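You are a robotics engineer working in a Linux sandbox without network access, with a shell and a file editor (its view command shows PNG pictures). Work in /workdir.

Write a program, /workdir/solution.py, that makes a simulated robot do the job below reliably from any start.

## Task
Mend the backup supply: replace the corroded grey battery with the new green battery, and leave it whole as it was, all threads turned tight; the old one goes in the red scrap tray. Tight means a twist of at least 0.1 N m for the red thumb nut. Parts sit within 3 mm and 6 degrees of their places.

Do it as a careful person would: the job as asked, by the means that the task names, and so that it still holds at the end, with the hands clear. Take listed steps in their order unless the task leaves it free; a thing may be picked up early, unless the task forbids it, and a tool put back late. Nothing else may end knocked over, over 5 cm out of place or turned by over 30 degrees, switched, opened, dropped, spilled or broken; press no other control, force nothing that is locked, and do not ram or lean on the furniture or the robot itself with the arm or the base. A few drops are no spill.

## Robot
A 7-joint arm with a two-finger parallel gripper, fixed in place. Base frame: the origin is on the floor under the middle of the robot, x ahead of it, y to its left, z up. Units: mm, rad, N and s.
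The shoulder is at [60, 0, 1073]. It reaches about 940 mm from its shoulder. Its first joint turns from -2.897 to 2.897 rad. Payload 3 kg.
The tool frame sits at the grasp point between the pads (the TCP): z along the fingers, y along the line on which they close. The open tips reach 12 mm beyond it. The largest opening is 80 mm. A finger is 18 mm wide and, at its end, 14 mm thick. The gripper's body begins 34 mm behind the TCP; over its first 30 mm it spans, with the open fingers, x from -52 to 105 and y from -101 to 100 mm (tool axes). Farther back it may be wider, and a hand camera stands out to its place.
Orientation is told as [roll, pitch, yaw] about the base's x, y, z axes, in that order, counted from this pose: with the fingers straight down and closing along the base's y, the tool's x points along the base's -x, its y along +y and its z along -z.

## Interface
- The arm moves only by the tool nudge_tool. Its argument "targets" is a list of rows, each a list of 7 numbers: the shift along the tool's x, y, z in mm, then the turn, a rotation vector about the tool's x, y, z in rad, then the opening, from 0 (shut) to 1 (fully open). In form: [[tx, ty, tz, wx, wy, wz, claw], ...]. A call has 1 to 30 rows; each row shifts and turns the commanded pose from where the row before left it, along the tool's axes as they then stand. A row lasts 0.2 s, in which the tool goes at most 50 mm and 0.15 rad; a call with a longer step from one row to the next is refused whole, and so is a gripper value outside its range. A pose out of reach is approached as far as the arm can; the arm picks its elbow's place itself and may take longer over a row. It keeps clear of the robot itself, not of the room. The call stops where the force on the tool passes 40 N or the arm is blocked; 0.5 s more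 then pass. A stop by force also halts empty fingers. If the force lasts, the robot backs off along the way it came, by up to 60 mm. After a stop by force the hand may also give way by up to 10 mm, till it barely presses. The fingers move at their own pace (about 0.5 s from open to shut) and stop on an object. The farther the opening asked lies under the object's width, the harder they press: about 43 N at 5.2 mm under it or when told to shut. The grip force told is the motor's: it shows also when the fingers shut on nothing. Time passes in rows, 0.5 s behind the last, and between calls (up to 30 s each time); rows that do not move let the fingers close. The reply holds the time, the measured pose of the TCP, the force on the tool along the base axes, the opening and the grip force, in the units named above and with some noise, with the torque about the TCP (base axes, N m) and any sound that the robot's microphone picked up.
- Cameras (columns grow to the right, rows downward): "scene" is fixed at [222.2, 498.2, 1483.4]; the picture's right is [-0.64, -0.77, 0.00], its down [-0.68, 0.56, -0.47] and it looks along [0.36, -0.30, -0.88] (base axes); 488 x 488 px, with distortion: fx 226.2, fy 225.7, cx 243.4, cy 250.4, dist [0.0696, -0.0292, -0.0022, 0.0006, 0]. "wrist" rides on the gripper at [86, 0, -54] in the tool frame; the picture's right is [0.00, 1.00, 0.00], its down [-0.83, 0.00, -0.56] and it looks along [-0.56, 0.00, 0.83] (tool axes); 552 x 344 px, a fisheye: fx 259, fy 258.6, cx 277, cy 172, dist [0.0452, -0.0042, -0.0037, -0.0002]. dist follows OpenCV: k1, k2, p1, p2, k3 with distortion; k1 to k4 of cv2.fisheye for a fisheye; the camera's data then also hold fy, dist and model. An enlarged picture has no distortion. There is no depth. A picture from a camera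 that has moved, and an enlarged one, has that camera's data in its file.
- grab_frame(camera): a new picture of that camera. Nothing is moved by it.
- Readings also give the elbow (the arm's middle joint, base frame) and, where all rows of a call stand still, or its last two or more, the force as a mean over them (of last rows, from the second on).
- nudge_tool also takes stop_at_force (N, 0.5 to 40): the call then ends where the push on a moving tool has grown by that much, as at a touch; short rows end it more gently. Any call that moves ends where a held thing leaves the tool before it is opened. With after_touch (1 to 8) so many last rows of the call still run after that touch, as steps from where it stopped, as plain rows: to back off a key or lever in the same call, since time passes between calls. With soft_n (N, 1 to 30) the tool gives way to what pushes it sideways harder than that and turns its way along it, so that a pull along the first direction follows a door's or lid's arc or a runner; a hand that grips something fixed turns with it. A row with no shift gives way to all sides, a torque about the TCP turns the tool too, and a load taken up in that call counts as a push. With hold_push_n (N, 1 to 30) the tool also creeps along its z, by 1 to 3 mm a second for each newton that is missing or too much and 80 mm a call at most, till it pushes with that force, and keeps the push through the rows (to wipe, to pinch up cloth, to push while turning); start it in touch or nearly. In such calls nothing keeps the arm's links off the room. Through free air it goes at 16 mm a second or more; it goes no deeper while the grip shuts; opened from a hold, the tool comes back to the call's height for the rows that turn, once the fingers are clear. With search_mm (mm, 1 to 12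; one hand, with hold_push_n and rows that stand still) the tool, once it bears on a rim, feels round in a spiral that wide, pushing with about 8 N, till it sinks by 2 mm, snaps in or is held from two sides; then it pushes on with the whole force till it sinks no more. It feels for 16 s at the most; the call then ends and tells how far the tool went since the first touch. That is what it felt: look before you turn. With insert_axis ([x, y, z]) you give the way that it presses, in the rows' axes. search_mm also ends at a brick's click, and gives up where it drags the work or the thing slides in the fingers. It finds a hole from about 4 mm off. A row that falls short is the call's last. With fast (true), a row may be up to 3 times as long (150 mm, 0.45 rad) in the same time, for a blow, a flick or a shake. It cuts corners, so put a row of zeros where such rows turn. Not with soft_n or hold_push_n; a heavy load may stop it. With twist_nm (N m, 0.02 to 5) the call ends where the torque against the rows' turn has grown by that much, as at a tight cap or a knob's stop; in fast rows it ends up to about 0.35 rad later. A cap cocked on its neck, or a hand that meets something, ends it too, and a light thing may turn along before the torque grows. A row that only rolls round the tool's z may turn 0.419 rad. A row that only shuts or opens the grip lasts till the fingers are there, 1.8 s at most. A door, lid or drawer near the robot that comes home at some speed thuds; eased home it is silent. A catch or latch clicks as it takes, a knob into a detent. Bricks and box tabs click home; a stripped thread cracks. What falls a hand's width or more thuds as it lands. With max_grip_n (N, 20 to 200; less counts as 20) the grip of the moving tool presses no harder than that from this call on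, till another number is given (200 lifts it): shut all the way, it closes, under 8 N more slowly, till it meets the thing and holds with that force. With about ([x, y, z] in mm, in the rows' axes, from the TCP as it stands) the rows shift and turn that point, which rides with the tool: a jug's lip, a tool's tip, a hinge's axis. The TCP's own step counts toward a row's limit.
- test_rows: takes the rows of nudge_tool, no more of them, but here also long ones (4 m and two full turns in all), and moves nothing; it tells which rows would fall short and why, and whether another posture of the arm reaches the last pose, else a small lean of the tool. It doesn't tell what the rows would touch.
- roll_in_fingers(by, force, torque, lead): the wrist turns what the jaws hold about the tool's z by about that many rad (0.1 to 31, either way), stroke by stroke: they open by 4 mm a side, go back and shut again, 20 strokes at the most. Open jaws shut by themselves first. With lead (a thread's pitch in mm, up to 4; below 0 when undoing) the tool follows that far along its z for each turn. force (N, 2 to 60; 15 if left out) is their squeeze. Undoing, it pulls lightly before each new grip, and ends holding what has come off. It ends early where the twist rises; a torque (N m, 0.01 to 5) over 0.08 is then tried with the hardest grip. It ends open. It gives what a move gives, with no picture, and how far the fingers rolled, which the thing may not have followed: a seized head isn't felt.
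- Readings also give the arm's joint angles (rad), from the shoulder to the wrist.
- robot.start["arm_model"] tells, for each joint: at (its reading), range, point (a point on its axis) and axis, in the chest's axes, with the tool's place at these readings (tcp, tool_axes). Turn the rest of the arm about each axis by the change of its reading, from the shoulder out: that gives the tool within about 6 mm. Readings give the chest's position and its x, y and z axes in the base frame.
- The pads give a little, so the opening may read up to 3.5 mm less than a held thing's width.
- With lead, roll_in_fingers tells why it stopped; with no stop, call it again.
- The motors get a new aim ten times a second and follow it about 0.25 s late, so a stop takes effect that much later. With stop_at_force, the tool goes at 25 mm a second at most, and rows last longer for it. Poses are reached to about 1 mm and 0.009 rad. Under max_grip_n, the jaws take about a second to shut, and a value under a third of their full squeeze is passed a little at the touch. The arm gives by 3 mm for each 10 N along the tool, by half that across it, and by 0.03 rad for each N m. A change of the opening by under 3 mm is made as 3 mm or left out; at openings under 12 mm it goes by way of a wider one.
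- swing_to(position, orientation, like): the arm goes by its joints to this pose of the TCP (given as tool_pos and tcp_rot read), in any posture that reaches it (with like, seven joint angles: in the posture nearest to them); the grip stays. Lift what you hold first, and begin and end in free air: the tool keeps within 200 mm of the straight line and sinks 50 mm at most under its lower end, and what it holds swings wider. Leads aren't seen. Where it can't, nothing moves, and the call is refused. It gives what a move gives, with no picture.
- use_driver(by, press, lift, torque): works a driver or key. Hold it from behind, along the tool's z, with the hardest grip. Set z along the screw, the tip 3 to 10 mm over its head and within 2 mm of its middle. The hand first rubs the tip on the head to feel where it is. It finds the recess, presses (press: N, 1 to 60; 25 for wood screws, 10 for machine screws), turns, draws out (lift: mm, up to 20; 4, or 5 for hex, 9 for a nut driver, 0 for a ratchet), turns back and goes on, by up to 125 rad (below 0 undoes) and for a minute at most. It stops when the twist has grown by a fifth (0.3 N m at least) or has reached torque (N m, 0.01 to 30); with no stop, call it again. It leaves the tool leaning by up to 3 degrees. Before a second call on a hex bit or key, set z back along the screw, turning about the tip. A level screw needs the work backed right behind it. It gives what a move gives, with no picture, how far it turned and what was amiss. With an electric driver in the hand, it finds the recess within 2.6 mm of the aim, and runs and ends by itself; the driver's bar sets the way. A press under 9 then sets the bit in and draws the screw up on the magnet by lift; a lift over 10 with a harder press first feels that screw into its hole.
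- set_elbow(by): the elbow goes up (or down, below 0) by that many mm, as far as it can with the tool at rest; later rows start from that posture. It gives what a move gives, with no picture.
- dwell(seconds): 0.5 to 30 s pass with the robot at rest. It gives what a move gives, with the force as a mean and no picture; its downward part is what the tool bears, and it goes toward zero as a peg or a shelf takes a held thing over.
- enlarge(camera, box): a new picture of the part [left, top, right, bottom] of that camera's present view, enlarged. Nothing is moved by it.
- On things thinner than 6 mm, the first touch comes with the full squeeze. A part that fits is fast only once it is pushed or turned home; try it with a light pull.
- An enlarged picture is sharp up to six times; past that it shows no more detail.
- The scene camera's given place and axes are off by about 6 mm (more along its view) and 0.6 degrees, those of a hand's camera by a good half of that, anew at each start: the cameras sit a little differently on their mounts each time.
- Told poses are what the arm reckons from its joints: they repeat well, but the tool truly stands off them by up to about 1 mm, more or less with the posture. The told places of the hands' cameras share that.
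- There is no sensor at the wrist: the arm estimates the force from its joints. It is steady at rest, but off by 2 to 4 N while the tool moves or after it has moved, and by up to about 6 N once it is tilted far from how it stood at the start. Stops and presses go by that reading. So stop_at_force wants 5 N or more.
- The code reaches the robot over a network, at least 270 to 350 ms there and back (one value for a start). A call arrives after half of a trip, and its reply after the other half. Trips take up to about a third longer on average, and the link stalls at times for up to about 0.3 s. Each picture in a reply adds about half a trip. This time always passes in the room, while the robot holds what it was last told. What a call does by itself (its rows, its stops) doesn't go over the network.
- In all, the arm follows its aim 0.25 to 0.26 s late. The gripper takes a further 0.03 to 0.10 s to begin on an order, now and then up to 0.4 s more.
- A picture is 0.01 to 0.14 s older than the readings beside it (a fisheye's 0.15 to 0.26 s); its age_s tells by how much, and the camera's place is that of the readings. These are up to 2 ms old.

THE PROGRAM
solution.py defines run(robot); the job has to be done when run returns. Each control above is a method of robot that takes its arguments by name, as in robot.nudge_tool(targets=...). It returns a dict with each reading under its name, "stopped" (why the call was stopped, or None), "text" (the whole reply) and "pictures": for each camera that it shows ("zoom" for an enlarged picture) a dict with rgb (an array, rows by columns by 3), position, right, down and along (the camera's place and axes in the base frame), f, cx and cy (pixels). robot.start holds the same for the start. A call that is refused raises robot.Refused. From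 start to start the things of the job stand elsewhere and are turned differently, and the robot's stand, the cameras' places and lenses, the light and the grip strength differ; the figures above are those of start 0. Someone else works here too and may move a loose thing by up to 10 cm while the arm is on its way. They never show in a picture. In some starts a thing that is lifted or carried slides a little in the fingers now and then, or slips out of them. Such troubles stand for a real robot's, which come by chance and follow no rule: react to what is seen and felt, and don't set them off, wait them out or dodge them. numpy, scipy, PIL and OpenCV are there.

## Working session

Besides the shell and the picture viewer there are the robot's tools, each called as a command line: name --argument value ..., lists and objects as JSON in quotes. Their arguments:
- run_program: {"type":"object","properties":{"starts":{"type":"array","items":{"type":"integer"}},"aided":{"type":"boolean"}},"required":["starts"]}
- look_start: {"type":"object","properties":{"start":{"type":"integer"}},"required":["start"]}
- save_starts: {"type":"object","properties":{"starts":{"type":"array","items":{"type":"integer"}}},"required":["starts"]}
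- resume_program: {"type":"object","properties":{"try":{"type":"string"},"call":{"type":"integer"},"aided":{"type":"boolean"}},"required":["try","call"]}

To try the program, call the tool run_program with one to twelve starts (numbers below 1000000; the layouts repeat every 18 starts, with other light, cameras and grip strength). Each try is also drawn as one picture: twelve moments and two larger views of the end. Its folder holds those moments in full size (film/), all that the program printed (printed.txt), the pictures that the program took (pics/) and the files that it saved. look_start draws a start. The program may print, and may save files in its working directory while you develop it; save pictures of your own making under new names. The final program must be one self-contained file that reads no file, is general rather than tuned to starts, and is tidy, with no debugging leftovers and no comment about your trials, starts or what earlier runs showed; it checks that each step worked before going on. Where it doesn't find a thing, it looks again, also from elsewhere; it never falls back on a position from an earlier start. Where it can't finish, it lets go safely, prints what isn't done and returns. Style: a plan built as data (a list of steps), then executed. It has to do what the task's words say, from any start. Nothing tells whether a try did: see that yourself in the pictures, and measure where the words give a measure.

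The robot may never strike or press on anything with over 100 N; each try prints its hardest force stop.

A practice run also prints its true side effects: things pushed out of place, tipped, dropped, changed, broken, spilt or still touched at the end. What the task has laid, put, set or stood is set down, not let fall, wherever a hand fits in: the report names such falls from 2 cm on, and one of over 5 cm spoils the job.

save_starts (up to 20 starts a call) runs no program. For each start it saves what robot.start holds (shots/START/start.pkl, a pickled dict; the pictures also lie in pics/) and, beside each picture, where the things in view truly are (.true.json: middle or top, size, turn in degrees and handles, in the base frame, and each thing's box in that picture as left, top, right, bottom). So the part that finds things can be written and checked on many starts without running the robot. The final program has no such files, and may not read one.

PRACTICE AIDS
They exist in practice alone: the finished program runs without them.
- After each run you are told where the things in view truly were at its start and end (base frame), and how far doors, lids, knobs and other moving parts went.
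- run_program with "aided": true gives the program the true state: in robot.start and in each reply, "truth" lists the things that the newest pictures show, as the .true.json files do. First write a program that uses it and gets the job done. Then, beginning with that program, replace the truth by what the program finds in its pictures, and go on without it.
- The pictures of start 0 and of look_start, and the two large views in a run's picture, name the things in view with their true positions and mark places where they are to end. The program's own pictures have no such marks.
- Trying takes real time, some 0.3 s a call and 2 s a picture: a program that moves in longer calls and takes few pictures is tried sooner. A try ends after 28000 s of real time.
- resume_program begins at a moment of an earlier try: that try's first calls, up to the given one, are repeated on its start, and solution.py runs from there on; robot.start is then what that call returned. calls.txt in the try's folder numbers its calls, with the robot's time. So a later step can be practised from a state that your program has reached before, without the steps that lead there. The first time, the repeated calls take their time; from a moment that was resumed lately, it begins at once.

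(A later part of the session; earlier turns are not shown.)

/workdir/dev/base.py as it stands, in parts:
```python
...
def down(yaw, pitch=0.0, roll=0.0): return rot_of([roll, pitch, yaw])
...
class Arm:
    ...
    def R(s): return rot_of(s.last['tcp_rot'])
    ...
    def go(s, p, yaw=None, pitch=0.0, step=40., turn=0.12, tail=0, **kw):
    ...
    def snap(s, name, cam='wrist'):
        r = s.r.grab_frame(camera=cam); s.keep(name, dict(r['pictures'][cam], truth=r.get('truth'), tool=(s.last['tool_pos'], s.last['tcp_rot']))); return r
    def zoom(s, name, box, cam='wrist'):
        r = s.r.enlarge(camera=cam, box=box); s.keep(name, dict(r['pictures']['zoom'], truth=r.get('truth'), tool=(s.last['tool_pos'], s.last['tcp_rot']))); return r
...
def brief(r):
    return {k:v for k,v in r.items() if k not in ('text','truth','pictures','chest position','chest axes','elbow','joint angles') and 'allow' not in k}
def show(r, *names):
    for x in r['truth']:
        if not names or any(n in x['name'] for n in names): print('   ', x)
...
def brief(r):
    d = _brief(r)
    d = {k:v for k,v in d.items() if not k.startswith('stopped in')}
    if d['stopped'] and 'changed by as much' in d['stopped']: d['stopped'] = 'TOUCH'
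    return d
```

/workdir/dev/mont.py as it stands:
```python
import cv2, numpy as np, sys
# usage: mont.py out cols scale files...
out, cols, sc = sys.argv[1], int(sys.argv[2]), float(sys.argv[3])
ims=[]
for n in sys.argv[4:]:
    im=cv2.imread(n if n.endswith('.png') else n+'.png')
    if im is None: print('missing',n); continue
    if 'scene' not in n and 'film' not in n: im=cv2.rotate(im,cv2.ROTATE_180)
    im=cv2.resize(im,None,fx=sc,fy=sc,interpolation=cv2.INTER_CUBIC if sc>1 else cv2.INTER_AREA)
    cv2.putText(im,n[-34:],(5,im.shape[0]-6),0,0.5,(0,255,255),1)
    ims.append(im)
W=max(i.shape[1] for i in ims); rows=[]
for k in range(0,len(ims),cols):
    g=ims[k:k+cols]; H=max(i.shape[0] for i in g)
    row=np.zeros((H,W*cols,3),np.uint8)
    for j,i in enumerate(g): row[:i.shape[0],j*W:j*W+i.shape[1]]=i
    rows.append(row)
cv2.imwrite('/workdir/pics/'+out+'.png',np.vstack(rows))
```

View /workdir/pics/a.png

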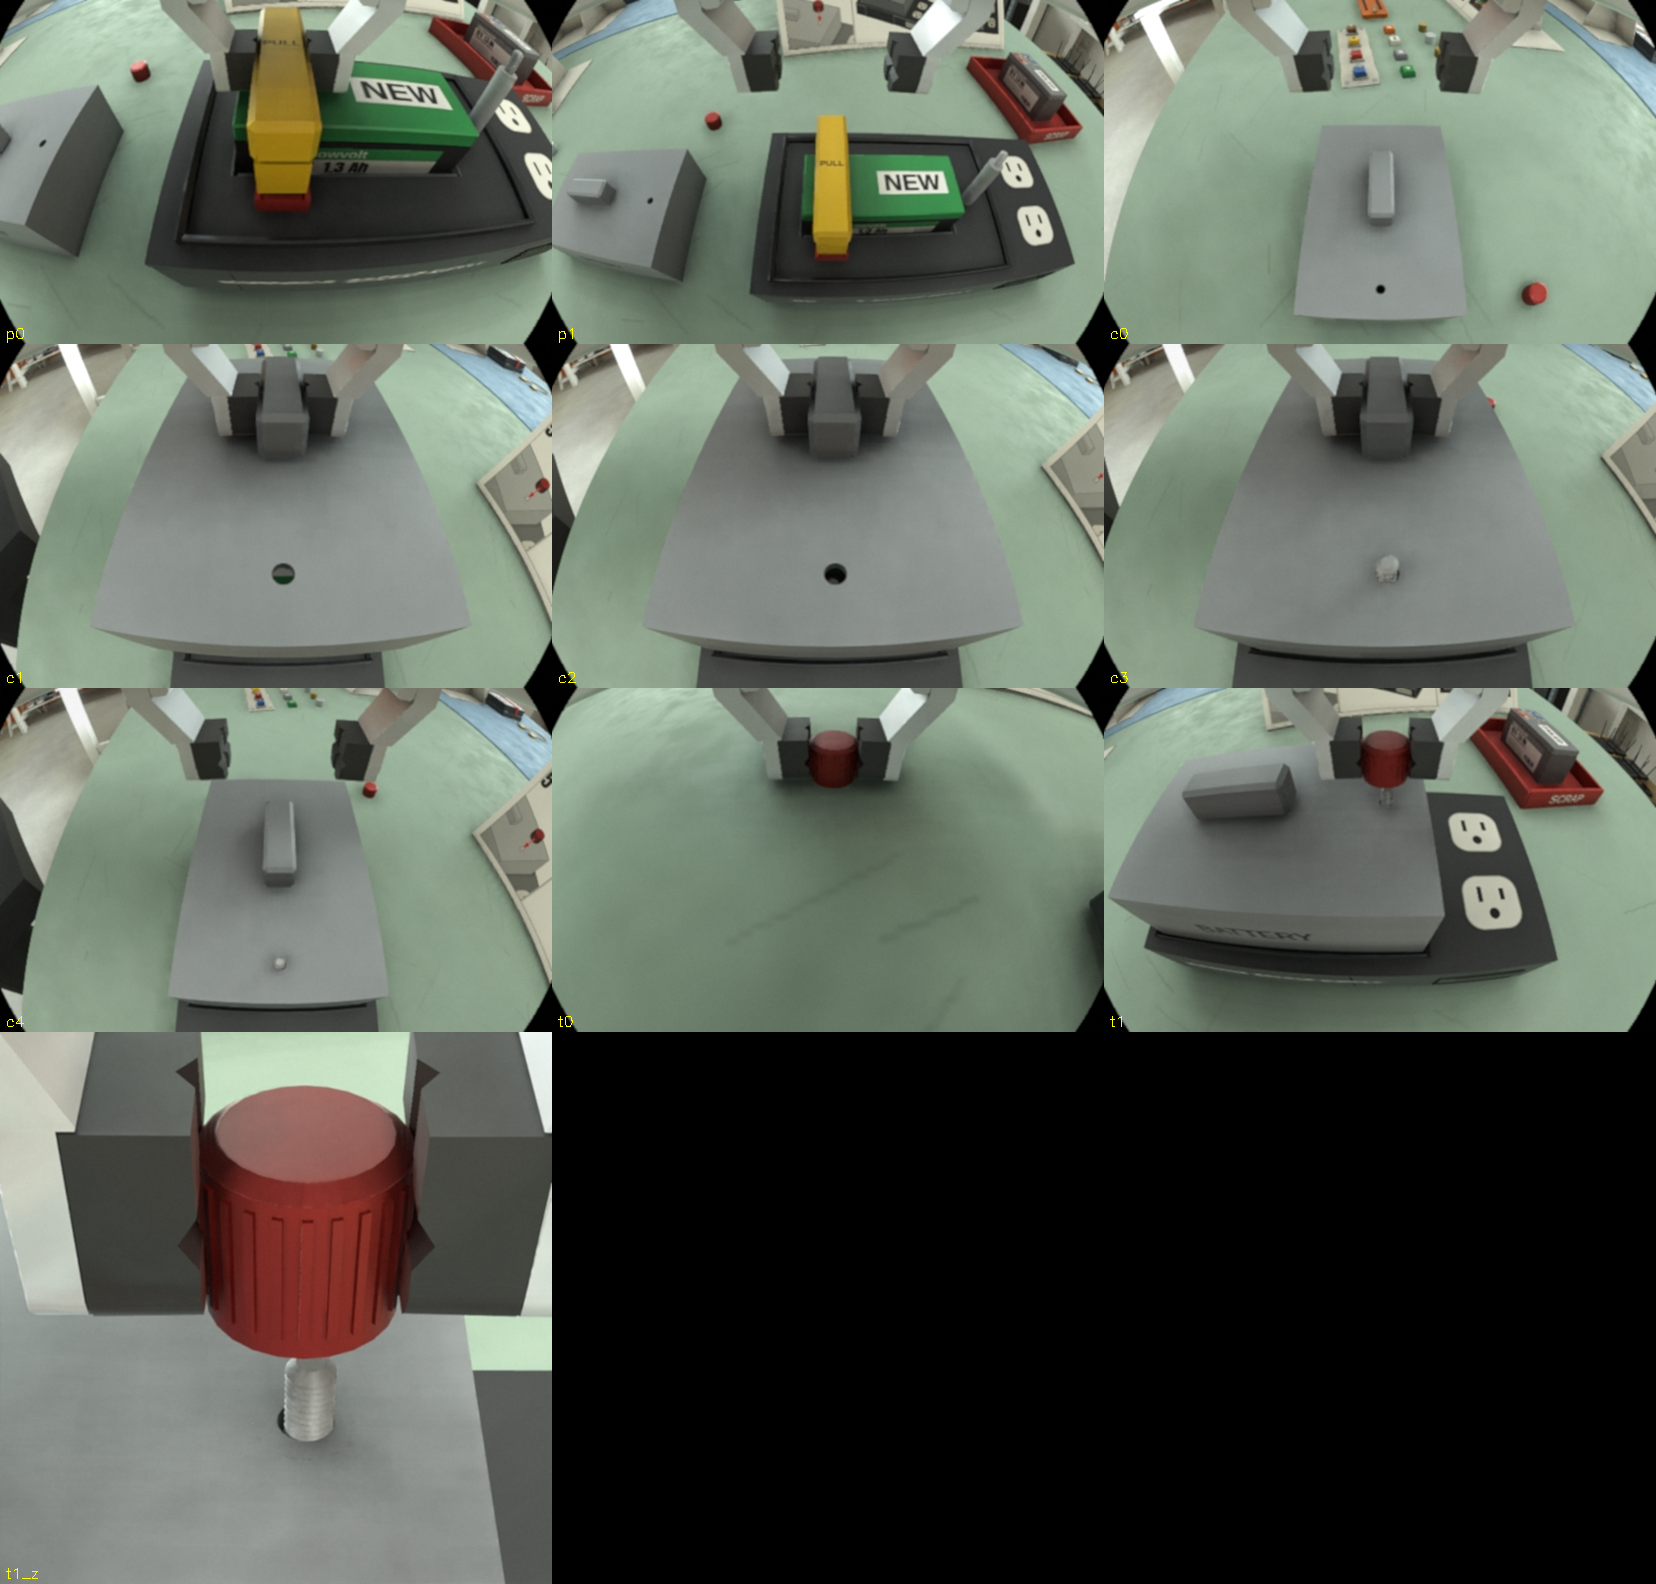

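```bash
cd /workdir; cat dev/base.py > solution.py; cat >> solution.py <<'EOF'
def run(robot):
    a = Arm(robot)
    for f in (15, 22, 30):
        r = a.last = robot.nudge_tool(targets=[[0]*7]*10, hold_push_n=f); print(f, brief(r)); show(r,'link')
    r = a.last = robot.nudge_tool(targets=[[0]*7]*10, hold_push_n=30, soft_n=3); print('soft', brief(r)); show(r,'link')
    for k in range(4):
        r = robot.nudge_tool(targets=[[0,0,1.2,0,0,0,0],[0]*7,[0]*7]); a.last = r; print(brief(r)); show(r,'link')
        if r['stopped']: break
    a.snap('p0')
    for k in range(14):
        r = robot.nudge_tool(targets=[[0,0,-1.5,0,0,0,0],[0]*7,[0]*7]); a.last = r; print(brief(r)); show(r,'link')
        if r['ft_force'][2] < -5 or r['tool_pos'][2]>830: break
EOF
```

```text
(no output)
```

resume_program --try "runs/010_start4" --call 128 --aided true

```text
start 4: the program ran to its end; ended at 398 s after 23 calls; force stops 0; side effects: wups link is still touched; picture: runs/012_start4/film.png
truly, at the start (base frame, mm): small backup supply middle [469.0, 354.0, 791.0], turned -54.0 degrees; new green battery middle [578.0, 532.0, 766.0], turned -64.0 degrees; battery cover middle [451.0, 378.0, 820.0], turned -54.0 degrees; red thumb nut middle [485.0, 332.0, 842.0], turned -54.0 degrees; red scrap tray top [750.0, 283.0, 744.0], turned 135.0 degrees; red scrap tray middle [750.0, 283.0, 752.0], turned -45.0 degrees
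truly, at the end (base frame, mm): small backup supply middle [468.0, 353.0, 791.0], turned -54.0 degrees; new green battery middle [444.0, 386.0, 786.0], turned -54.0 degrees; battery cover middle [311.0, 571.0, 772.0], turned -54.0 degrees; yellow battery link middle [425.0, 411.0, 809.0], turned -54.0 degrees; red thumb nut middle [450.0, 590.0, 747.0], turned 110.0 degrees; corroded grey battery middle [751.0, 283.0, 770.0], turned -135.0 degrees; red scrap tray top [750.0, 283.0, 744.0], turned 135.0 degrees; red scrap tray middle [750.0, 283.0, 752.0], turned -45.0 degrees; leaflet middle [819.0, 546.0, 873.0], turned -42.0 degrees; plain silver knob middle [255.0, 813.0, 748.0], turned -45.0 degrees
, 0.01], 'width': 17.1, 'finger_force': 41.0}
    {'name': 'yellow battery link', 'centre': [427.0, 412.0, 809.0], 'size': [18.0, 80.0, 41.0], 'yaw': -54.0, 'tilt': 0, 'foot_top_z': [788.0, 829.0]}
{'stopped': None, 't': 390.9, 'tool_pos': [426.7, 412.2, 826.0], 'tcp_rot': [0.004, -0.016, 0.621], 'ft_force': [5.3, 2.9, 8.3], 'mean force': [4.87, 2.53, 8.83], 'moment': [0.26, -0.05, -0.01], 'width': 17.1, 'finger_force': 41.2}
    {'name': 'yellow battery link', 'centre': [427.0, 412.0, 809.0], 'size': [18.0, 80.0, 41.0], 'yaw': -54.0, 'tilt': 0, 'foot_top_z': [788.0, 829.0]}
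{'stopped': None, 't': 392.4, 'tool_pos': [426.7, 412.2, 826.0], 'tcp_rot': [0.004, -0.014, 0.621], 'ft_force': [5.8, 4.9, 5.0], 'mean force': [5.57, 3.33, 6.32], 'moment': [0.34, -0.08, 0.02], 'width': 17.1, 'finger_force': 40.7}
    {'name': 'yellow battery link', 'centre': [427.0, 412.0, 809.0], 'size': [18.0, 80.0, 41.0], 'yaw': -54.0, 'tilt': 0, 'foot_top_z': [788.0, 829.0]}
{'stopped': None, 't': 393.9, 'tool_pos': [426.5, 412.1, 826.0], 'tcp_rot': [0.004, -0.014, 0.621], 'ft_force': [6.8, 5.4, 1.7], 'mean force': [6.5, 4.71, 2.16], 'moment': [0.21, -0.11, 0.05], 'width': 17.1, 'finger_force': 41.4}
    {'name': 'yellow battery link', 'centre': [427.0, 412.0, 809.0], 'size': [18.0, 80.0, 41.0], 'yaw': -54.0, 'tilt': 0, 'foot_top_z': [788.0, 829.0]}
{'stopped': None, 't': 395.3, 'tool_pos': [426.4, 412.0, 826.0], 'tcp_rot': [0.004, -0.014, 0.621], 'ft_force': [5.1, 4.0, 0.3], 'mean force': [5.16, 3.84, 0.45], 'moment': [0.33, -0.13, 0.05], 'width': 17.1, 'finger_force': 41.1}
    {'name': 'yellow battery link', 'centre': [427.0, 412.0, 809.0], 'size': [18.0, 80.0, 41.0], 'yaw': -54.0, 'tilt': 0, 'foot_top_z': [788.0, 829.0]}
{'stopped': None, 't': 396.8, 'tool_pos': [425.9, 411.6, 825.8], 'tcp_rot': [0.004, -0.014, 0.625], 'ft_force': [5.7, 4.6, -3.0], 'mean force': [5.67, 4.54, -2.98], 'moment': [0.35, -0.19, 0.11], 'width': 17.1, 'finger_force': 40.7}
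    {'name': 'yellow battery link', 'centre': [426.0, 412.0, 809.0], 'size': [18.0, 80.0, 41.0], 'yaw': -54.0, 'tilt': 0, 'foot_top_z': [788.0, 829.0]}
{'stopped': None, 't': 398.2, 'tool_pos': [425.1, 411.1, 825.9], 'tcp_rot': [0.004, -0.012, 0.628], 'ft_force': [3.5, 5.3, -6.1], 'mean force': [3.57, 5.32, -6.09], 'moment': [0.21, -0.26, 0.27], 'width': 17.1, 'finger_force': 41.6}
    {'name': 'yellow battery link', 'centre': [425.0, 411.0, 809.0], 'size': [18.0, 80.0, 41.0], 'yaw': -54.0, 'tilt': 0, 'foot_top_z': [788.0, 829.0]}
```

```bash
cd /workdir/runs/012_start4; cat printed.txt | cut -c1-430
```

```text
15 {'stopped': None, 't': 362.9, 'tool_pos': [427.2, 412.5, 827.1], 'tcp_rot': [0.001, -0.002, 0.621], 'ft_force': [-2.9, -6.4, 16.2], 'mean force': [-2.68, -6.1, 14.81], 'moment': [0.0, 0.26, -0.07], 'width': 17.1, 'finger_force': 41.2}
    {'name': 'yellow battery link', 'centre': [427.0, 413.0, 810.0], 'size': [18.0, 80.0, 41.0], 'yaw': -54.0, 'tilt': 0, 'foot_top_z': [789.0, 830.0]}
22 {'stopped': None, 't': 365.8, 'tool_pos': [427.2, 412.5, 827.1], 'tcp_rot': [0.002, -0.002, 0.619], 'ft_force': [-4.1, -7.6, 20.5], 'mean force': [-4.36, -7.93, 21.31], 'moment': [-0.03, 0.26, -0.09], 'width': 17.1, 'finger_force': 40.7}
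    {'name': 'yellow battery link', 'centre': [427.0, 413.0, 810.0], 'size': [18.0, 80.0, 41.0], 'yaw': -54.0, 'tilt': 0, 'foot_top_z': [789.0, 830.0]}
30 {'stopped': None, 't': 368.6, 'tool_pos': [427.2, 412.6, 827.0], 'tcp_rot': [0.002, -0.003, 0.619], 'ft_force': [-6.6, -10.3, 29.4], 'mean force': [-6.47, -10.14, 29.15], 'moment': [-0.06, 0.27, -0.12], 'width': 17.1, 'finger_force': 40.4}
    {'name': 'yellow battery link', 'centre': [427.0, 413.0, 810.0], 'size': [18.0, 80.0, 41.0], 'yaw': -55.0, 'tilt': 0, 'foot_top_z': [789.0, 830.0]}
soft {'stopped': None, 't': 371.5, 'tool_pos': [426.7, 412.3, 826.0], 'tcp_rot': [0.003, -0.009, 0.621], 'ft_force': [-0.5, -4.6, 30.1], 'mean force': [-1.96, -4.86, 28.72], 'moment': [0.11, 0.21, 0.01], 'width': 17.1, 'finger_force': 40.9, 'heard': 'snap'}
    {'name': 'yellow battery link', 'centre': [427.0, 412.0, 809.0], 'size': [18.0, 80.0, 41.0], 'yaw': -54.0, 'tilt': 0, 'foot_top_z': [788.0, 829.0]}
{'stopped': None, 't': 372.9, 'tool_pos': [426.7, 412.3, 826.0], 'tcp_rot': [0.003, -0.01, 0.621], 'ft_force': [-1.0, -4.1, 31.4], 'mean force': [-0.67, -4.12, 31.43], 'moment': [0.12, 0.2, 0.01], 'width': 17.1, 'finger_force': 41.2}
    {'name': 'yellow battery link', 'centre': [427.0, 412.0, 809.0], 'size': [18.0, 80.0, 41.0], 'yaw': -54.0, 'tilt': 0, 'foot_top_z': [788.0, 829.0]}
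{'stopped': None, 't': 374.4, 'tool_pos': [426.7, 412.3, 826.0], 'tcp_rot': [0.003, -0.01, 0.621], 'ft_force': [-1.4, -5.1, 34.1], 'mean force': [-1.36, -4.81, 33.76], 'moment': [0.06, 0.24, 0.0], 'width': 17.1, 'finger_force': 41.3}
    {'name': 'yellow battery link', 'centre': [427.0, 412.0, 809.0], 'size': [18.0, 80.0, 41.0], 'yaw': -54.0, 'tilt': 0, 'foot_top_z': [788.0, 829.0]}
{'stopped': None, 't': 375.8, 'tool_pos': [426.7, 412.3, 826.0], 'tcp_rot': [0.002, -0.012, 0.622], 'ft_force': [-2.2, -5.8, 36.4], 'mean force': [-2.04, -5.47, 36.06], 'moment': [0.05, 0.21, 0.0], 'width': 17.1, 'finger_force': 40.7}
    {'name': 'yellow battery link', 'centre': [427.0, 412.0, 809.0], 'size': [18.0, 80.0, 41.0], 'yaw': -54.0, 'tilt': 0, 'foot_top_z': [788.0, 829.0]}
{'stopped': None, 't': 377.3, 'tool_pos': [426.7, 412.3, 826.0], 'tcp_rot': [0.004, -0.014, 0.621], 'ft_force': [-3.4, -6.8, 40.6], 'mean force': [-3.3, -6.78, 40.52], 'moment': [0.08, 0.21, 0.0], 'width': 17.1, 'finger_force': 41.1}
    {'name': 'yellow battery link', 'centre': [427.0, 412.0, 809.0], 'size': [18.0, 80.0, 41.0], 'yaw': -54.0, 'tilt': 0, 'foot_top_z': [788.0, 829.0]}
{'stopped': None, 't': 379.2, 'tool_pos': [426.7, 412.3, 826.0], 'tcp_rot': [0.002, -0.014, 0.621], 'ft_force': [-2.4, -5.5, 36.2], 'mean force': [-2.33, -5.59, 36.36], 'moment': [0.11, 0.15, 0.0], 'width': 17.1, 'finger_force': 40.8}
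    {'name': 'yellow battery link', 'centre': [427.0, 412.0, 809.0], 'size': [18.0, 80.0, 41.0], 'yaw': -54.0, 'tilt': 0, 'foot_top_z': [788.0, 829.0]}
{'stopped': None, 't': 380.7, 'tool_pos': [426.7, 412.3, 826.0], 'tcp_rot': [0.002, -0.014, 0.621], 'ft_force': [-1.8, -4.8, 33.8], 'mean force': [-1.74, -4.82, 33.79], 'moment': [0.13, 0.12, 0.0], 'width': 17.1, 'finger_force': 41.3}
    {'name': 'yellow battery link', 'centre': [427.0, 412.0, 809.0], 'size': [18.0, 80.0, 41.0], 'yaw': -54.0, 'tilt': 0, 'foot_top_z': [788.0, 829.0]}
{'stopped': None, 't': 382.2, 'tool_pos': [426.7, 412.3, 826.0], 'tcp_rot': [0.004, -0.014, 0.621], 'ft_force': [-0.6, -3.6, 29.2], 'mean force': [-0.59, -3.56, 29.34], 'moment': [0.17, 0.08, 0.0], 'width': 17.1, 'finger_force': 40.8}
    {'name': 'yellow battery link', 'centre': [427.0, 412.0, 809.0], 'size': [18.0, 80.0, 41.0], 'yaw': -54.0, 'tilt': 0, 'foot_top_z': [788.0, 829.0]}
{'stopped': None, 't': 383.6, 'tool_pos': [426.7, 412.3, 826.0], 'tcp_rot': [0.004, -0.014, 0.621], 'ft_force': [0.0, -2.9, 26.9], 'mean force': [0.04, -2.84, 26.86], 'moment': [0.19, 0.06, 0.01], 'width': 17.1, 'finger_force': 41.0}
    {'name': 'yellow battery link', 'centre': [427.0, 412.0, 809.0], 'size': [18.0, 80.0, 41.0], 'yaw': -54.0, 'tilt': 0, 'foot_top_z': [788.0, 829.0]}
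{'stopped': None, 't': 385.1, 'tool_pos': [426.7, 412.3, 826.0], 'tcp_rot': [0.004, -0.014, 0.621], 'ft_force': [1.2, -1.5, 22.4], 'mean force': [1.2, -1.55, 22.4], 'moment': [0.23, 0.04, 0.0], 'width': 17.1, 'finger_force': 41.2}
    {'name': 'yellow battery link', 'centre': [427.0, 412.0, 809.0], 'size': [18.0, 80.0, 41.0], 'yaw': -54.0, 'tilt': 0, 'foot_top_z': [788.0, 829.0]}
{'stopped': None, 't': 386.6, 'tool_pos': [426.7, 412.3, 826.0], 'tcp_rot': [0.004, -0.014, 0.621], 'ft_force': [1.7, -0.8, 20.1], 'mean force': [1.86, -0.81, 19.99], 'moment': [0.23, 0.02, 0.01], 'width': 17.1, 'finger_force': 40.7}
    {'name': 'yellow battery link', 'centre': [427.0, 412.0, 809.0], 'size': [18.0, 80.0, 41.0], 'yaw': -54.0, 'tilt': 0, 'foot_top_z': [788.0, 829.0]}
{'stopped': None, 't': 388.0, 'tool_pos': [426.7, 412.2, 826.0], 'tcp_rot': [0.004, -0.016, 0.621], 'ft_force': [3.2, 0.9, 15.5], 'mean force': [3.07, 0.56, 15.45], 'moment': [0.26, -0.01, 0.01], 'width': 17.1, 'finger_force': 40.9}
    {'name': 'yellow battery link', 'centre': [427.0, 412.0, 809.0], 'size': [18.0, 80.0, 41.0], 'yaw': -54.0, 'tilt': 0, 'foot_top_z': [788.0, 829.0]}
{'stopped': None, 't': 389.5, 'tool_pos': [426.7, 412.2, 826.0], 'tcp_rot': [0.004, -0.014, 0.621], 'ft_force': [3.7, 1.6, 13.1], 'mean force': [3.69, 1.25, 13.15], 'moment': [0.3, -0.03, 0.01], 'width': 17.1, 'finger_force': 41.0}
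    {'name': 'yellow battery link', 'centre': [427.0, 412.0, 809.0], 'size': [18.0, 80.0, 41.0], 'yaw': -54.0, 'tilt': 0, 'foot_top_z': [788.0, 829.0]}
{'stopped': None, 't': 390.9, 'tool_pos': [426.7, 412.2, 826.0], 'tcp_rot': [0.004, -0.016, 0.621], 'ft_force': [5.3, 2.9, 8.3], 'mean force': [4.87, 2.53, 8.83], 'moment': [0.26, -0.05, -0.01], 'width': 17.1, 'finger_force': 41.2}
    {'name': 'yellow battery link', 'centre': [427.0, 412.0, 809.0], 'size': [18.0, 80.0, 41.0], 'yaw': -54.0, 'tilt': 0, 'foot_top_z': [788.0, 829.0]}
{'stopped': None, 't': 392.4, 'tool_pos': [426.7, 412.2, 826.0], 'tcp_rot': [0.004, -0.014, 0.621], 'ft_force': [5.8, 4.9, 5.0], 'mean force': [5.57, 3.33, 6.32], 'moment': [0.34, -0.08, 0.02], 'width': 17.1, 'finger_force': 40.7}
    {'name': 'yellow battery link', 'centre': [427.0, 412.0, 809.0], 'size': [18.0, 80.0, 41.0], 'yaw': -54.0, 'tilt': 0, 'foot_top_z': [788.0, 829.0]}
{'stopped': None, 't': 393.9, 'tool_pos': [426.5, 412.1, 826.0], 'tcp_rot': [0.004, -0.014, 0.621], 'ft_force': [6.8, 5.4, 1.7], 'mean force': [6.5, 4.71, 2.16], 'moment': [0.21, -0.11, 0.05], 'width': 17.1, 'finger_force': 41.4}
    {'name': 'yellow battery link', 'centre': [427.0, 412.0, 809.0], 'size': [18.0, 80.0, 41.0], 'yaw': -54.0, 'tilt': 0, 'foot_top_z': [788.0, 829.0]}
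{'stopped': None, 't': 395.3, 'tool_pos': [426.4, 412.0, 826.0], 'tcp_rot': [0.004, -0.014, 0.621], 'ft_force': [5.1, 4.0, 0.3], 'mean force': [5.16, 3.84, 0.45], 'moment': [0.33, -0.13, 0.05], 'width': 17.1, 'finger_force': 41.1}
    {'name': 'yellow battery link', 'centre': [427.0, 412.0, 809.0], 'size': [18.0, 80.0, 41.0], 'yaw': -54.0, 'tilt': 0, 'foot_top_z': [788.0, 829.0]}
{'stopped': None, 't': 396.8, 'tool_pos': [425.9, 411.6, 825.8], 'tcp_rot': [0.004, -0.014, 0.625], 'ft_force': [5.7, 4.6, -3.0], 'mean force': [5.67, 4.54, -2.98], 'moment': [0.35, -0.19, 0.11], 'width': 17.1, 'finger_force': 40.7}
    {'name': 'yellow battery link', 'centre': [426.0, 412.0, 809.0], 'size': [18.0, 80.0, 41.0], 'yaw': -54.0, 'tilt': 0, 'foot_top_z': [788.0, 829.0]}
{'stopped': None, 't': 398.2, 'tool_pos': [425.1, 411.1, 825.9], 'tcp_rot': [0.004, -0.012, 0.628], 'ft_force': [3.5, 5.3, -6.1], 'mean force': [3.57, 5.32, -6.09], 'moment': [0.21, -0.26, 0.27], 'width': 17.1, 'finger_force': 41.6}
    {'name': 'yellow battery link', 'centre': [425.0, 411.0, 809.0], 'size': [18.0, 80.0, 41.0], 'yaw': -54.0, 'tilt': 0, 'foot_top_z': [788.0, 829.0]}
```

```bash
cd /workdir; cat dev/base.py > solution.py; cat >> solution.py <<'EOF'
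def run(robot):
    a = Arm(robot)
    r = a.go([484.6,332.0,865]); print(brief(r))
    r = a.go(a.p-[0,0,16], step=1, stop_at_force=5); print(brief(r)); show(r,'nut')
    r = a.last = robot.nudge_tool(targets=[[0]*7]*6, hold_push_n=4); print(brief(r)); show(r,'nut')
    a.zoom('t2_z',[217,190,337,310])
    for i in range(5):
        r = a.last = robot.roll_in_fingers(by=31 if i else 3, lead=1.0, force=20, torque=0.16); print(brief(r)); show(r,'nut','supply')
        a.zoom(f't3_{i}_z',[217,190,337,310])
        if r['stopped']: break
    print(r['text'])
EOF
```

```text
(no output)
```

resume_program --try "runs/011_start4" --call 166 --aided true

```text
start 4: the program ran to its end; ended at 575 s after 10 calls; force stops 0; side effects: none; picture: runs/013_start4/film.png
truly, at the start (base frame, mm): small backup supply middle [469.0, 354.0, 791.0], turned -54.0 degrees; new green battery middle [578.0, 532.0, 766.0], turned -64.0 degrees; battery cover middle [451.0, 378.0, 820.0], turned -54.0 degrees; red thumb nut middle [485.0, 332.0, 842.0], turned -54.0 degrees; red scrap tray top [750.0, 283.0, 744.0], turned 135.0 degrees; red scrap tray middle [750.0, 283.0, 752.0], turned -45.0 degrees
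truly, at the end (base frame, mm): small backup supply middle [468.0, 353.0, 791.0], turned -55.0 degrees; battery cover middle [451.0, 378.0, 820.0], turned -55.0 degrees; red thumb nut middle [484.0, 331.0, 842.0], turned 100.0 degrees; corroded grey battery middle [751.0, 283.0, 770.0], turned -135.0 degrees; red scrap tray top [750.0, 283.0, 744.0], turned 135.0 degrees; red scrap tray middle [750.0, 283.0, 752.0], turned -45.0 degrees; leaflet middle [819.0, 546.0, 873.0], turned -42.0 degrees
e': [-1.24, -2.17, 3.72], 'moment': [0.06, 0.0, -0.02], 'width': 16.8, 'finger_force': 41.1}
    {'name': 'red thumb nut', 'centre': [484.0, 331.0, 847.0], 'size': [18.0, 18.0, 15.0], 'yaw': 110.0, 'tilt': 0, 'foot_top_z': [840.0, 855.0]}
{'stopped': None, 't': 439.9, 'tool_pos': [484.2, 331.6, 853.9], 'tcp_rot': [-0.002, -0.002, -0.297], 'ft_force': [0.3, -3.5, -0.2], 'mean force': [0.21, -3.46, -0.19], 'moment': [0.29, 0.0, 0.0], 'width': 28.1, 'finger_force': 0.0, 'fingers rolled': 3.002, 'strokes': 3}
    {'name': 'small backup supply', 'centre': [469.0, 353.0, 791.0], 'size': [240.0, 125.0, 103.0], 'yaw': -55.0, 'tilt': 0, 'foot_top_z': [740.0, 843.0]}
    {'name': 'red thumb nut', 'centre': [484.0, 331.0, 847.0], 'size': [18.0, 18.0, 15.0], 'yaw': -62.0, 'tilt': 0, 'foot_top_z': [839.0, 854.0]}
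{'stopped': None, 't': 509.4, 'tool_pos': [483.8, 331.2, 851.7], 'tcp_rot': [-0.005, 0.018, -1.717], 'ft_force': [-0.2, -1.8, -1.9], 'mean force': [-0.31, -1.25, -1.04], 'moment': [0.14, 0.03, -0.12], 'width': 28.1, 'finger_force': 0.1, 'fingers rolled': 20.246, 'strokes': 7}
    {'name': 'small backup supply', 'centre': [468.0, 353.0, 791.0], 'size': [240.0, 125.0, 103.0], 'yaw': -55.0, 'tilt': 0, 'foot_top_z': [740.0, 843.0]}
    {'name': 'red thumb nut', 'centre': [484.0, 331.0, 844.0], 'size': [18.0, 18.0, 15.0], 'yaw': -143.0, 'tilt': 0, 'foot_top_z': [837.0, 852.0]}
{'stopped': 'the twist at the wrist rose to the torque asked for', 't': 574.2, 'tool_pos': [483.8, 330.6, 850.5], 'tcp_rot': [0.011, 0.005, 0.44], 'ft_force': [-0.2, -3.7, -1.2], 'mean force': [-0.33, -3.57, -1.03], 'moment': [0.27, -0.01, -0.17], 'width': 28.1, 'finger_force': 0.1, 'fingers rolled': 14.416, 'strokes': 7}
    {'name': 'small backup supply', 'centre': [468.0, 353.0, 791.0], 'size': [240.0, 125.0, 103.0], 'yaw': -55.0, 'tilt': 0, 'foot_top_z': [740.0, 843.0]}
    {'name': 'red thumb nut', 'centre': [484.0, 331.0, 842.0], 'size': [18.0, 18.0, 15.0], 'yaw': 100.0, 'tilt': 0, 'foot_top_z': [835.0, 850.0]}
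t: 574.2
tool_pos: [483.8, 330.6, 850.5]
tcp_rot: [0.011, 0.005, 0.44]
ft_force: [-0.2, -3.7, -1.2]
mean force: [-0.33, -3.57, -1.03]
moment: [0.27, -0.01, -0.17]
width: 28.1
finger_force: 0.1
joint angles: [0.754, 0.337, -0.089, 2.265, 0.079, 0.546, 0.164]
elbow: [197.9, 119.1, 1343.9]
chest position: [-0.2, -0.1, 1072.9]
chest axes: [[1.0, 0.0, 0.0], [0.0, 1.0, 0.0], [0.0, 0.0, 1.0]]
fingers rolled: 14.416
strokes: 7
stopped: the twist at the wrist rose to the torque asked for
```

```bash
cd /workdir/runs/013_start4; cat printed.txt | cut -c1-430;  python3 /workdir/dev/mont.py a 3 1 t2_z t3_*_z.png
```

```text
{'stopped': None, 't': 417.7, 'tool_pos': [484.6, 331.7, 865.4], 'tcp_rot': [0.0, -0.002, 0.616], 'ft_force': [1.3, -2.0, -0.7], 'moment': [0.12, -0.02, -0.03], 'width': 16.8, 'finger_force': 40.5}
stopped stopped in row 12: the force on the tool changed by as much as was asked; the commanded pose now lies on the row's line, as far along as the tool got
{'stopped': 'TOUCH', 't': 421.0, 'tool_pos': [484.6, 331.9, 854.2], 'tcp_rot': [0.0, -0.002, 0.616], 'ft_force': [-0.6, -1.6, 1.1], 'moment': [0.04, -0.02, -0.01], 'width': 16.8, 'finger_force': 40.7}
    {'name': 'red thumb nut', 'centre': [484.0, 331.0, 847.0], 'size': [18.0, 18.0, 15.0], 'yaw': 110.0, 'tilt': 0, 'foot_top_z': [840.0, 855.0]}
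{'stopped': None, 't': 423.1, 'tool_pos': [484.6, 331.9, 854.2], 'tcp_rot': [0.0, -0.002, 0.616], 'ft_force': [-1.2, -2.1, 3.8], 'mean force': [-1.24, -2.17, 3.72], 'moment': [0.06, 0.0, -0.02], 'width': 16.8, 'finger_force': 41.1}
    {'name': 'red thumb nut', 'centre': [484.0, 331.0, 847.0], 'size': [18.0, 18.0, 15.0], 'yaw': 110.0, 'tilt': 0, 'foot_top_z': [840.0, 855.0]}
{'stopped': None, 't': 439.9, 'tool_pos': [484.2, 331.6, 853.9], 'tcp_rot': [-0.002, -0.002, -0.297], 'ft_force': [0.3, -3.5, -0.2], 'mean force': [0.21, -3.46, -0.19], 'moment': [0.29, 0.0, 0.0], 'width': 28.1, 'finger_force': 0.0, 'fingers rolled': 3.002, 'strokes': 3}
    {'name': 'small backup supply', 'centre': [469.0, 353.0, 791.0], 'size': [240.0, 125.0, 103.0], 'yaw': -55.0, 'tilt': 0, 'foot_top_z': [740.0, 843.0]}
    {'name': 'red thumb nut', 'centre': [484.0, 331.0, 847.0], 'size': [18.0, 18.0, 15.0], 'yaw': -62.0, 'tilt': 0, 'foot_top_z': [839.0, 854.0]}
{'stopped': None, 't': 509.4, 'tool_pos': [483.8, 331.2, 851.7], 'tcp_rot': [-0.005, 0.018, -1.717], 'ft_force': [-0.2, -1.8, -1.9], 'mean force': [-0.31, -1.25, -1.04], 'moment': [0.14, 0.03, -0.12], 'width': 28.1, 'finger_force': 0.1, 'fingers rolled': 20.246, 'strokes': 7}
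    {'name': 'small backup supply', 'centre': [468.0, 353.0, 791.0], 'size': [240.0, 125.0, 103.0], 'yaw': -55.0, 'tilt': 0, 'foot_top_z': [740.0, 843.0]}
    {'name': 'red thumb nut', 'centre': [484.0, 331.0, 844.0], 'size': [18.0, 18.0, 15.0], 'yaw': -143.0, 'tilt': 0, 'foot_top_z': [837.0, 852.0]}
{'stopped': 'the twist at the wrist rose to the torque asked for', 't': 574.2, 'tool_pos': [483.8, 330.6, 850.5], 'tcp_rot': [0.011, 0.005, 0.44], 'ft_force': [-0.2, -3.7, -1.2], 'mean force': [-0.33, -3.57, -1.03], 'moment': [0.27, -0.01, -0.17], 'width': 28.1, 'finger_force': 0.1, 'fingers rolled': 14.416, 'strokes': 7}
    {'name': 'small backup supply', 'centre': [468.0, 353.0, 791.0], 'size': [240.0, 125.0, 103.0], 'yaw': -55.0, 'tilt': 0, 'foot_top_z': [740.0, 843.0]}
    {'name': 'red thumb nut', 'centre': [484.0, 331.0, 842.0], 'size': [18.0, 18.0, 15.0], 'yaw': 100.0, 'tilt': 0, 'foot_top_z': [835.0, 850.0]}
t: 574.2
tool_pos: [483.8, 330.6, 850.5]
tcp_rot: [0.011, 0.005, 0.44]
ft_force: [-0.2, -3.7, -1.2]
mean force: [-0.33, -3.57, -1.03]
moment: [0.27, -0.01, -0.17]
width: 28.1
finger_force: 0.1
joint angles: [0.754, 0.337, -0.089, 2.265, 0.079, 0.546, 0.164]
elbow: [197.9, 119.1, 1343.9]
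chest position: [-0.2, -0.1, 1072.9]
chest axes: [[1.0, 0.0, 0.0], [0.0, 1.0, 0.0], [0.0, 0.0, 1.0]]
fingers rolled: 14.416
strokes: 7
stopped: the twist at the wrist rose to the torque asked for
```

View /workdir/pics/a.png

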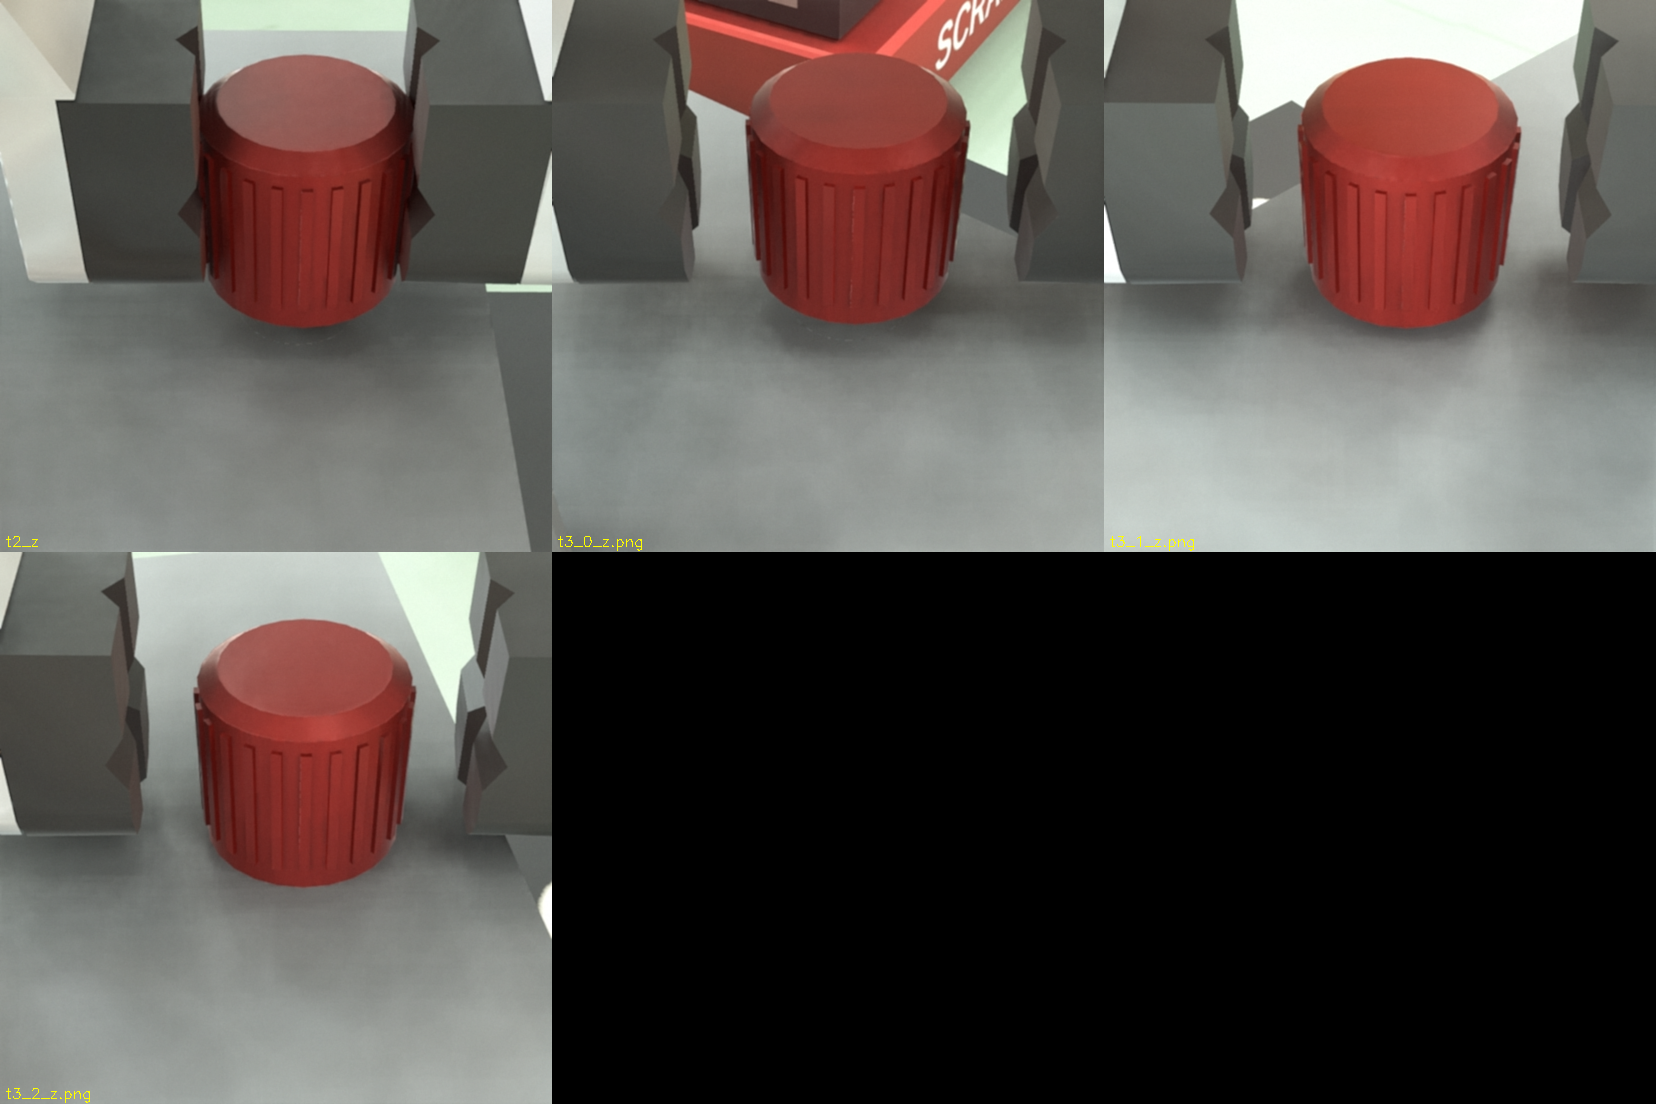

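```bash
cd /workdir
cat dev/base.py > solution.py; cat >> solution.py <<'EOF'
def rows_to(a, p, R):
    return [[float(x) for x in [*(a.R.T@(np.array(p)-a.p)), *Rot.from_matrix(a.R.T@R).as_rotvec(), 1]]]
def run(robot):
    a = Arm(robot)
    az = np.radians(75); d = np.array([np.cos(az), np.sin(az), 0])
    a.go(np.array([60,0,950])+d*600, az)
    for lean in (0, 10, 20, 30):
        for rad in range(770, 920, 10):
            r = robot.test_rows(targets=rows_to(a, np.array([60,0,790])+d*rad, down(az, -np.radians(lean))))
            if lean==0 and rad==770: print(r['text'])
            if 'short' in r['text'] and 'no row' not in r['text'].lower(): print(lean, rad, r['text'][:300]); break
EOF
```

```text
(no output)
```

run_program --starts '[1]' --aided true

```text
start 1: the program ran to its end; ended at 16 s after 38 calls; force stops 0; side effects: none; picture: runs/014_start1/film.png
truly, at the start (base frame, mm): small backup supply middle [274.0, 480.0, 791.0], turned -40.0 degrees; new green battery middle [274.0, 804.0, 766.0], turned 163.0 degrees; battery cover middle [251.0, 500.0, 820.0], turned -40.0 degrees; red thumb nut middle [295.0, 463.0, 842.0], turned -40.0 degrees; red scrap tray top [643.0, 460.0, 744.0], turned 135.0 degrees
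truly, at the end (base frame, mm): small backup supply middle [274.0, 480.0, 791.0], turned -40.0 degrees; new green battery middle [274.0, 804.0, 766.0], turned 163.0 degrees; battery cover middle [251.0, 500.0, 820.0], turned -40.0 degrees; red thumb nut middle [295.0, 463.0, 842.0], turned -40.0 degrees; red scrap tray top [643.0, 460.0, 744.0], turned 135.0 degrees; blue key switch middle [60.0, 902.0, 752.0], turned -45.0 degrees; green play keycap middle [106.0, 948.0, 745.0], turned -45.0 degrees; red key switch middle [28.0, 933.0, 752.0], turned -45.0 degrees
every row is in reach
0 810 would fall short: row 1 (row 1: the arm is stretched; short by 7.0 mm and 0.0 rad; no clear posture reaches the last pose from here; it does with the tool turned by [0.506, -0.14, 0.0] rad about the base axes)
10 840 would fall short: row 1 (row 1: the arm is stretched; short by 5.0 mm and 0.0 rad; no clear posture reaches the last pose from here; it does with the tool turned by [0.506, -0.14, 0.0] rad about the base axes)
20 870 would fall short: row 1 (row 1: the arm is stretched; short by 9.0 mm and 0.017 rad; no clear posture reaches the last pose from here)
30 890 would fall short: row 1 (row 1: the arm is stretched; short by 7.0 mm and 0.017 rad; no clear posture reaches the last pose from here)
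```

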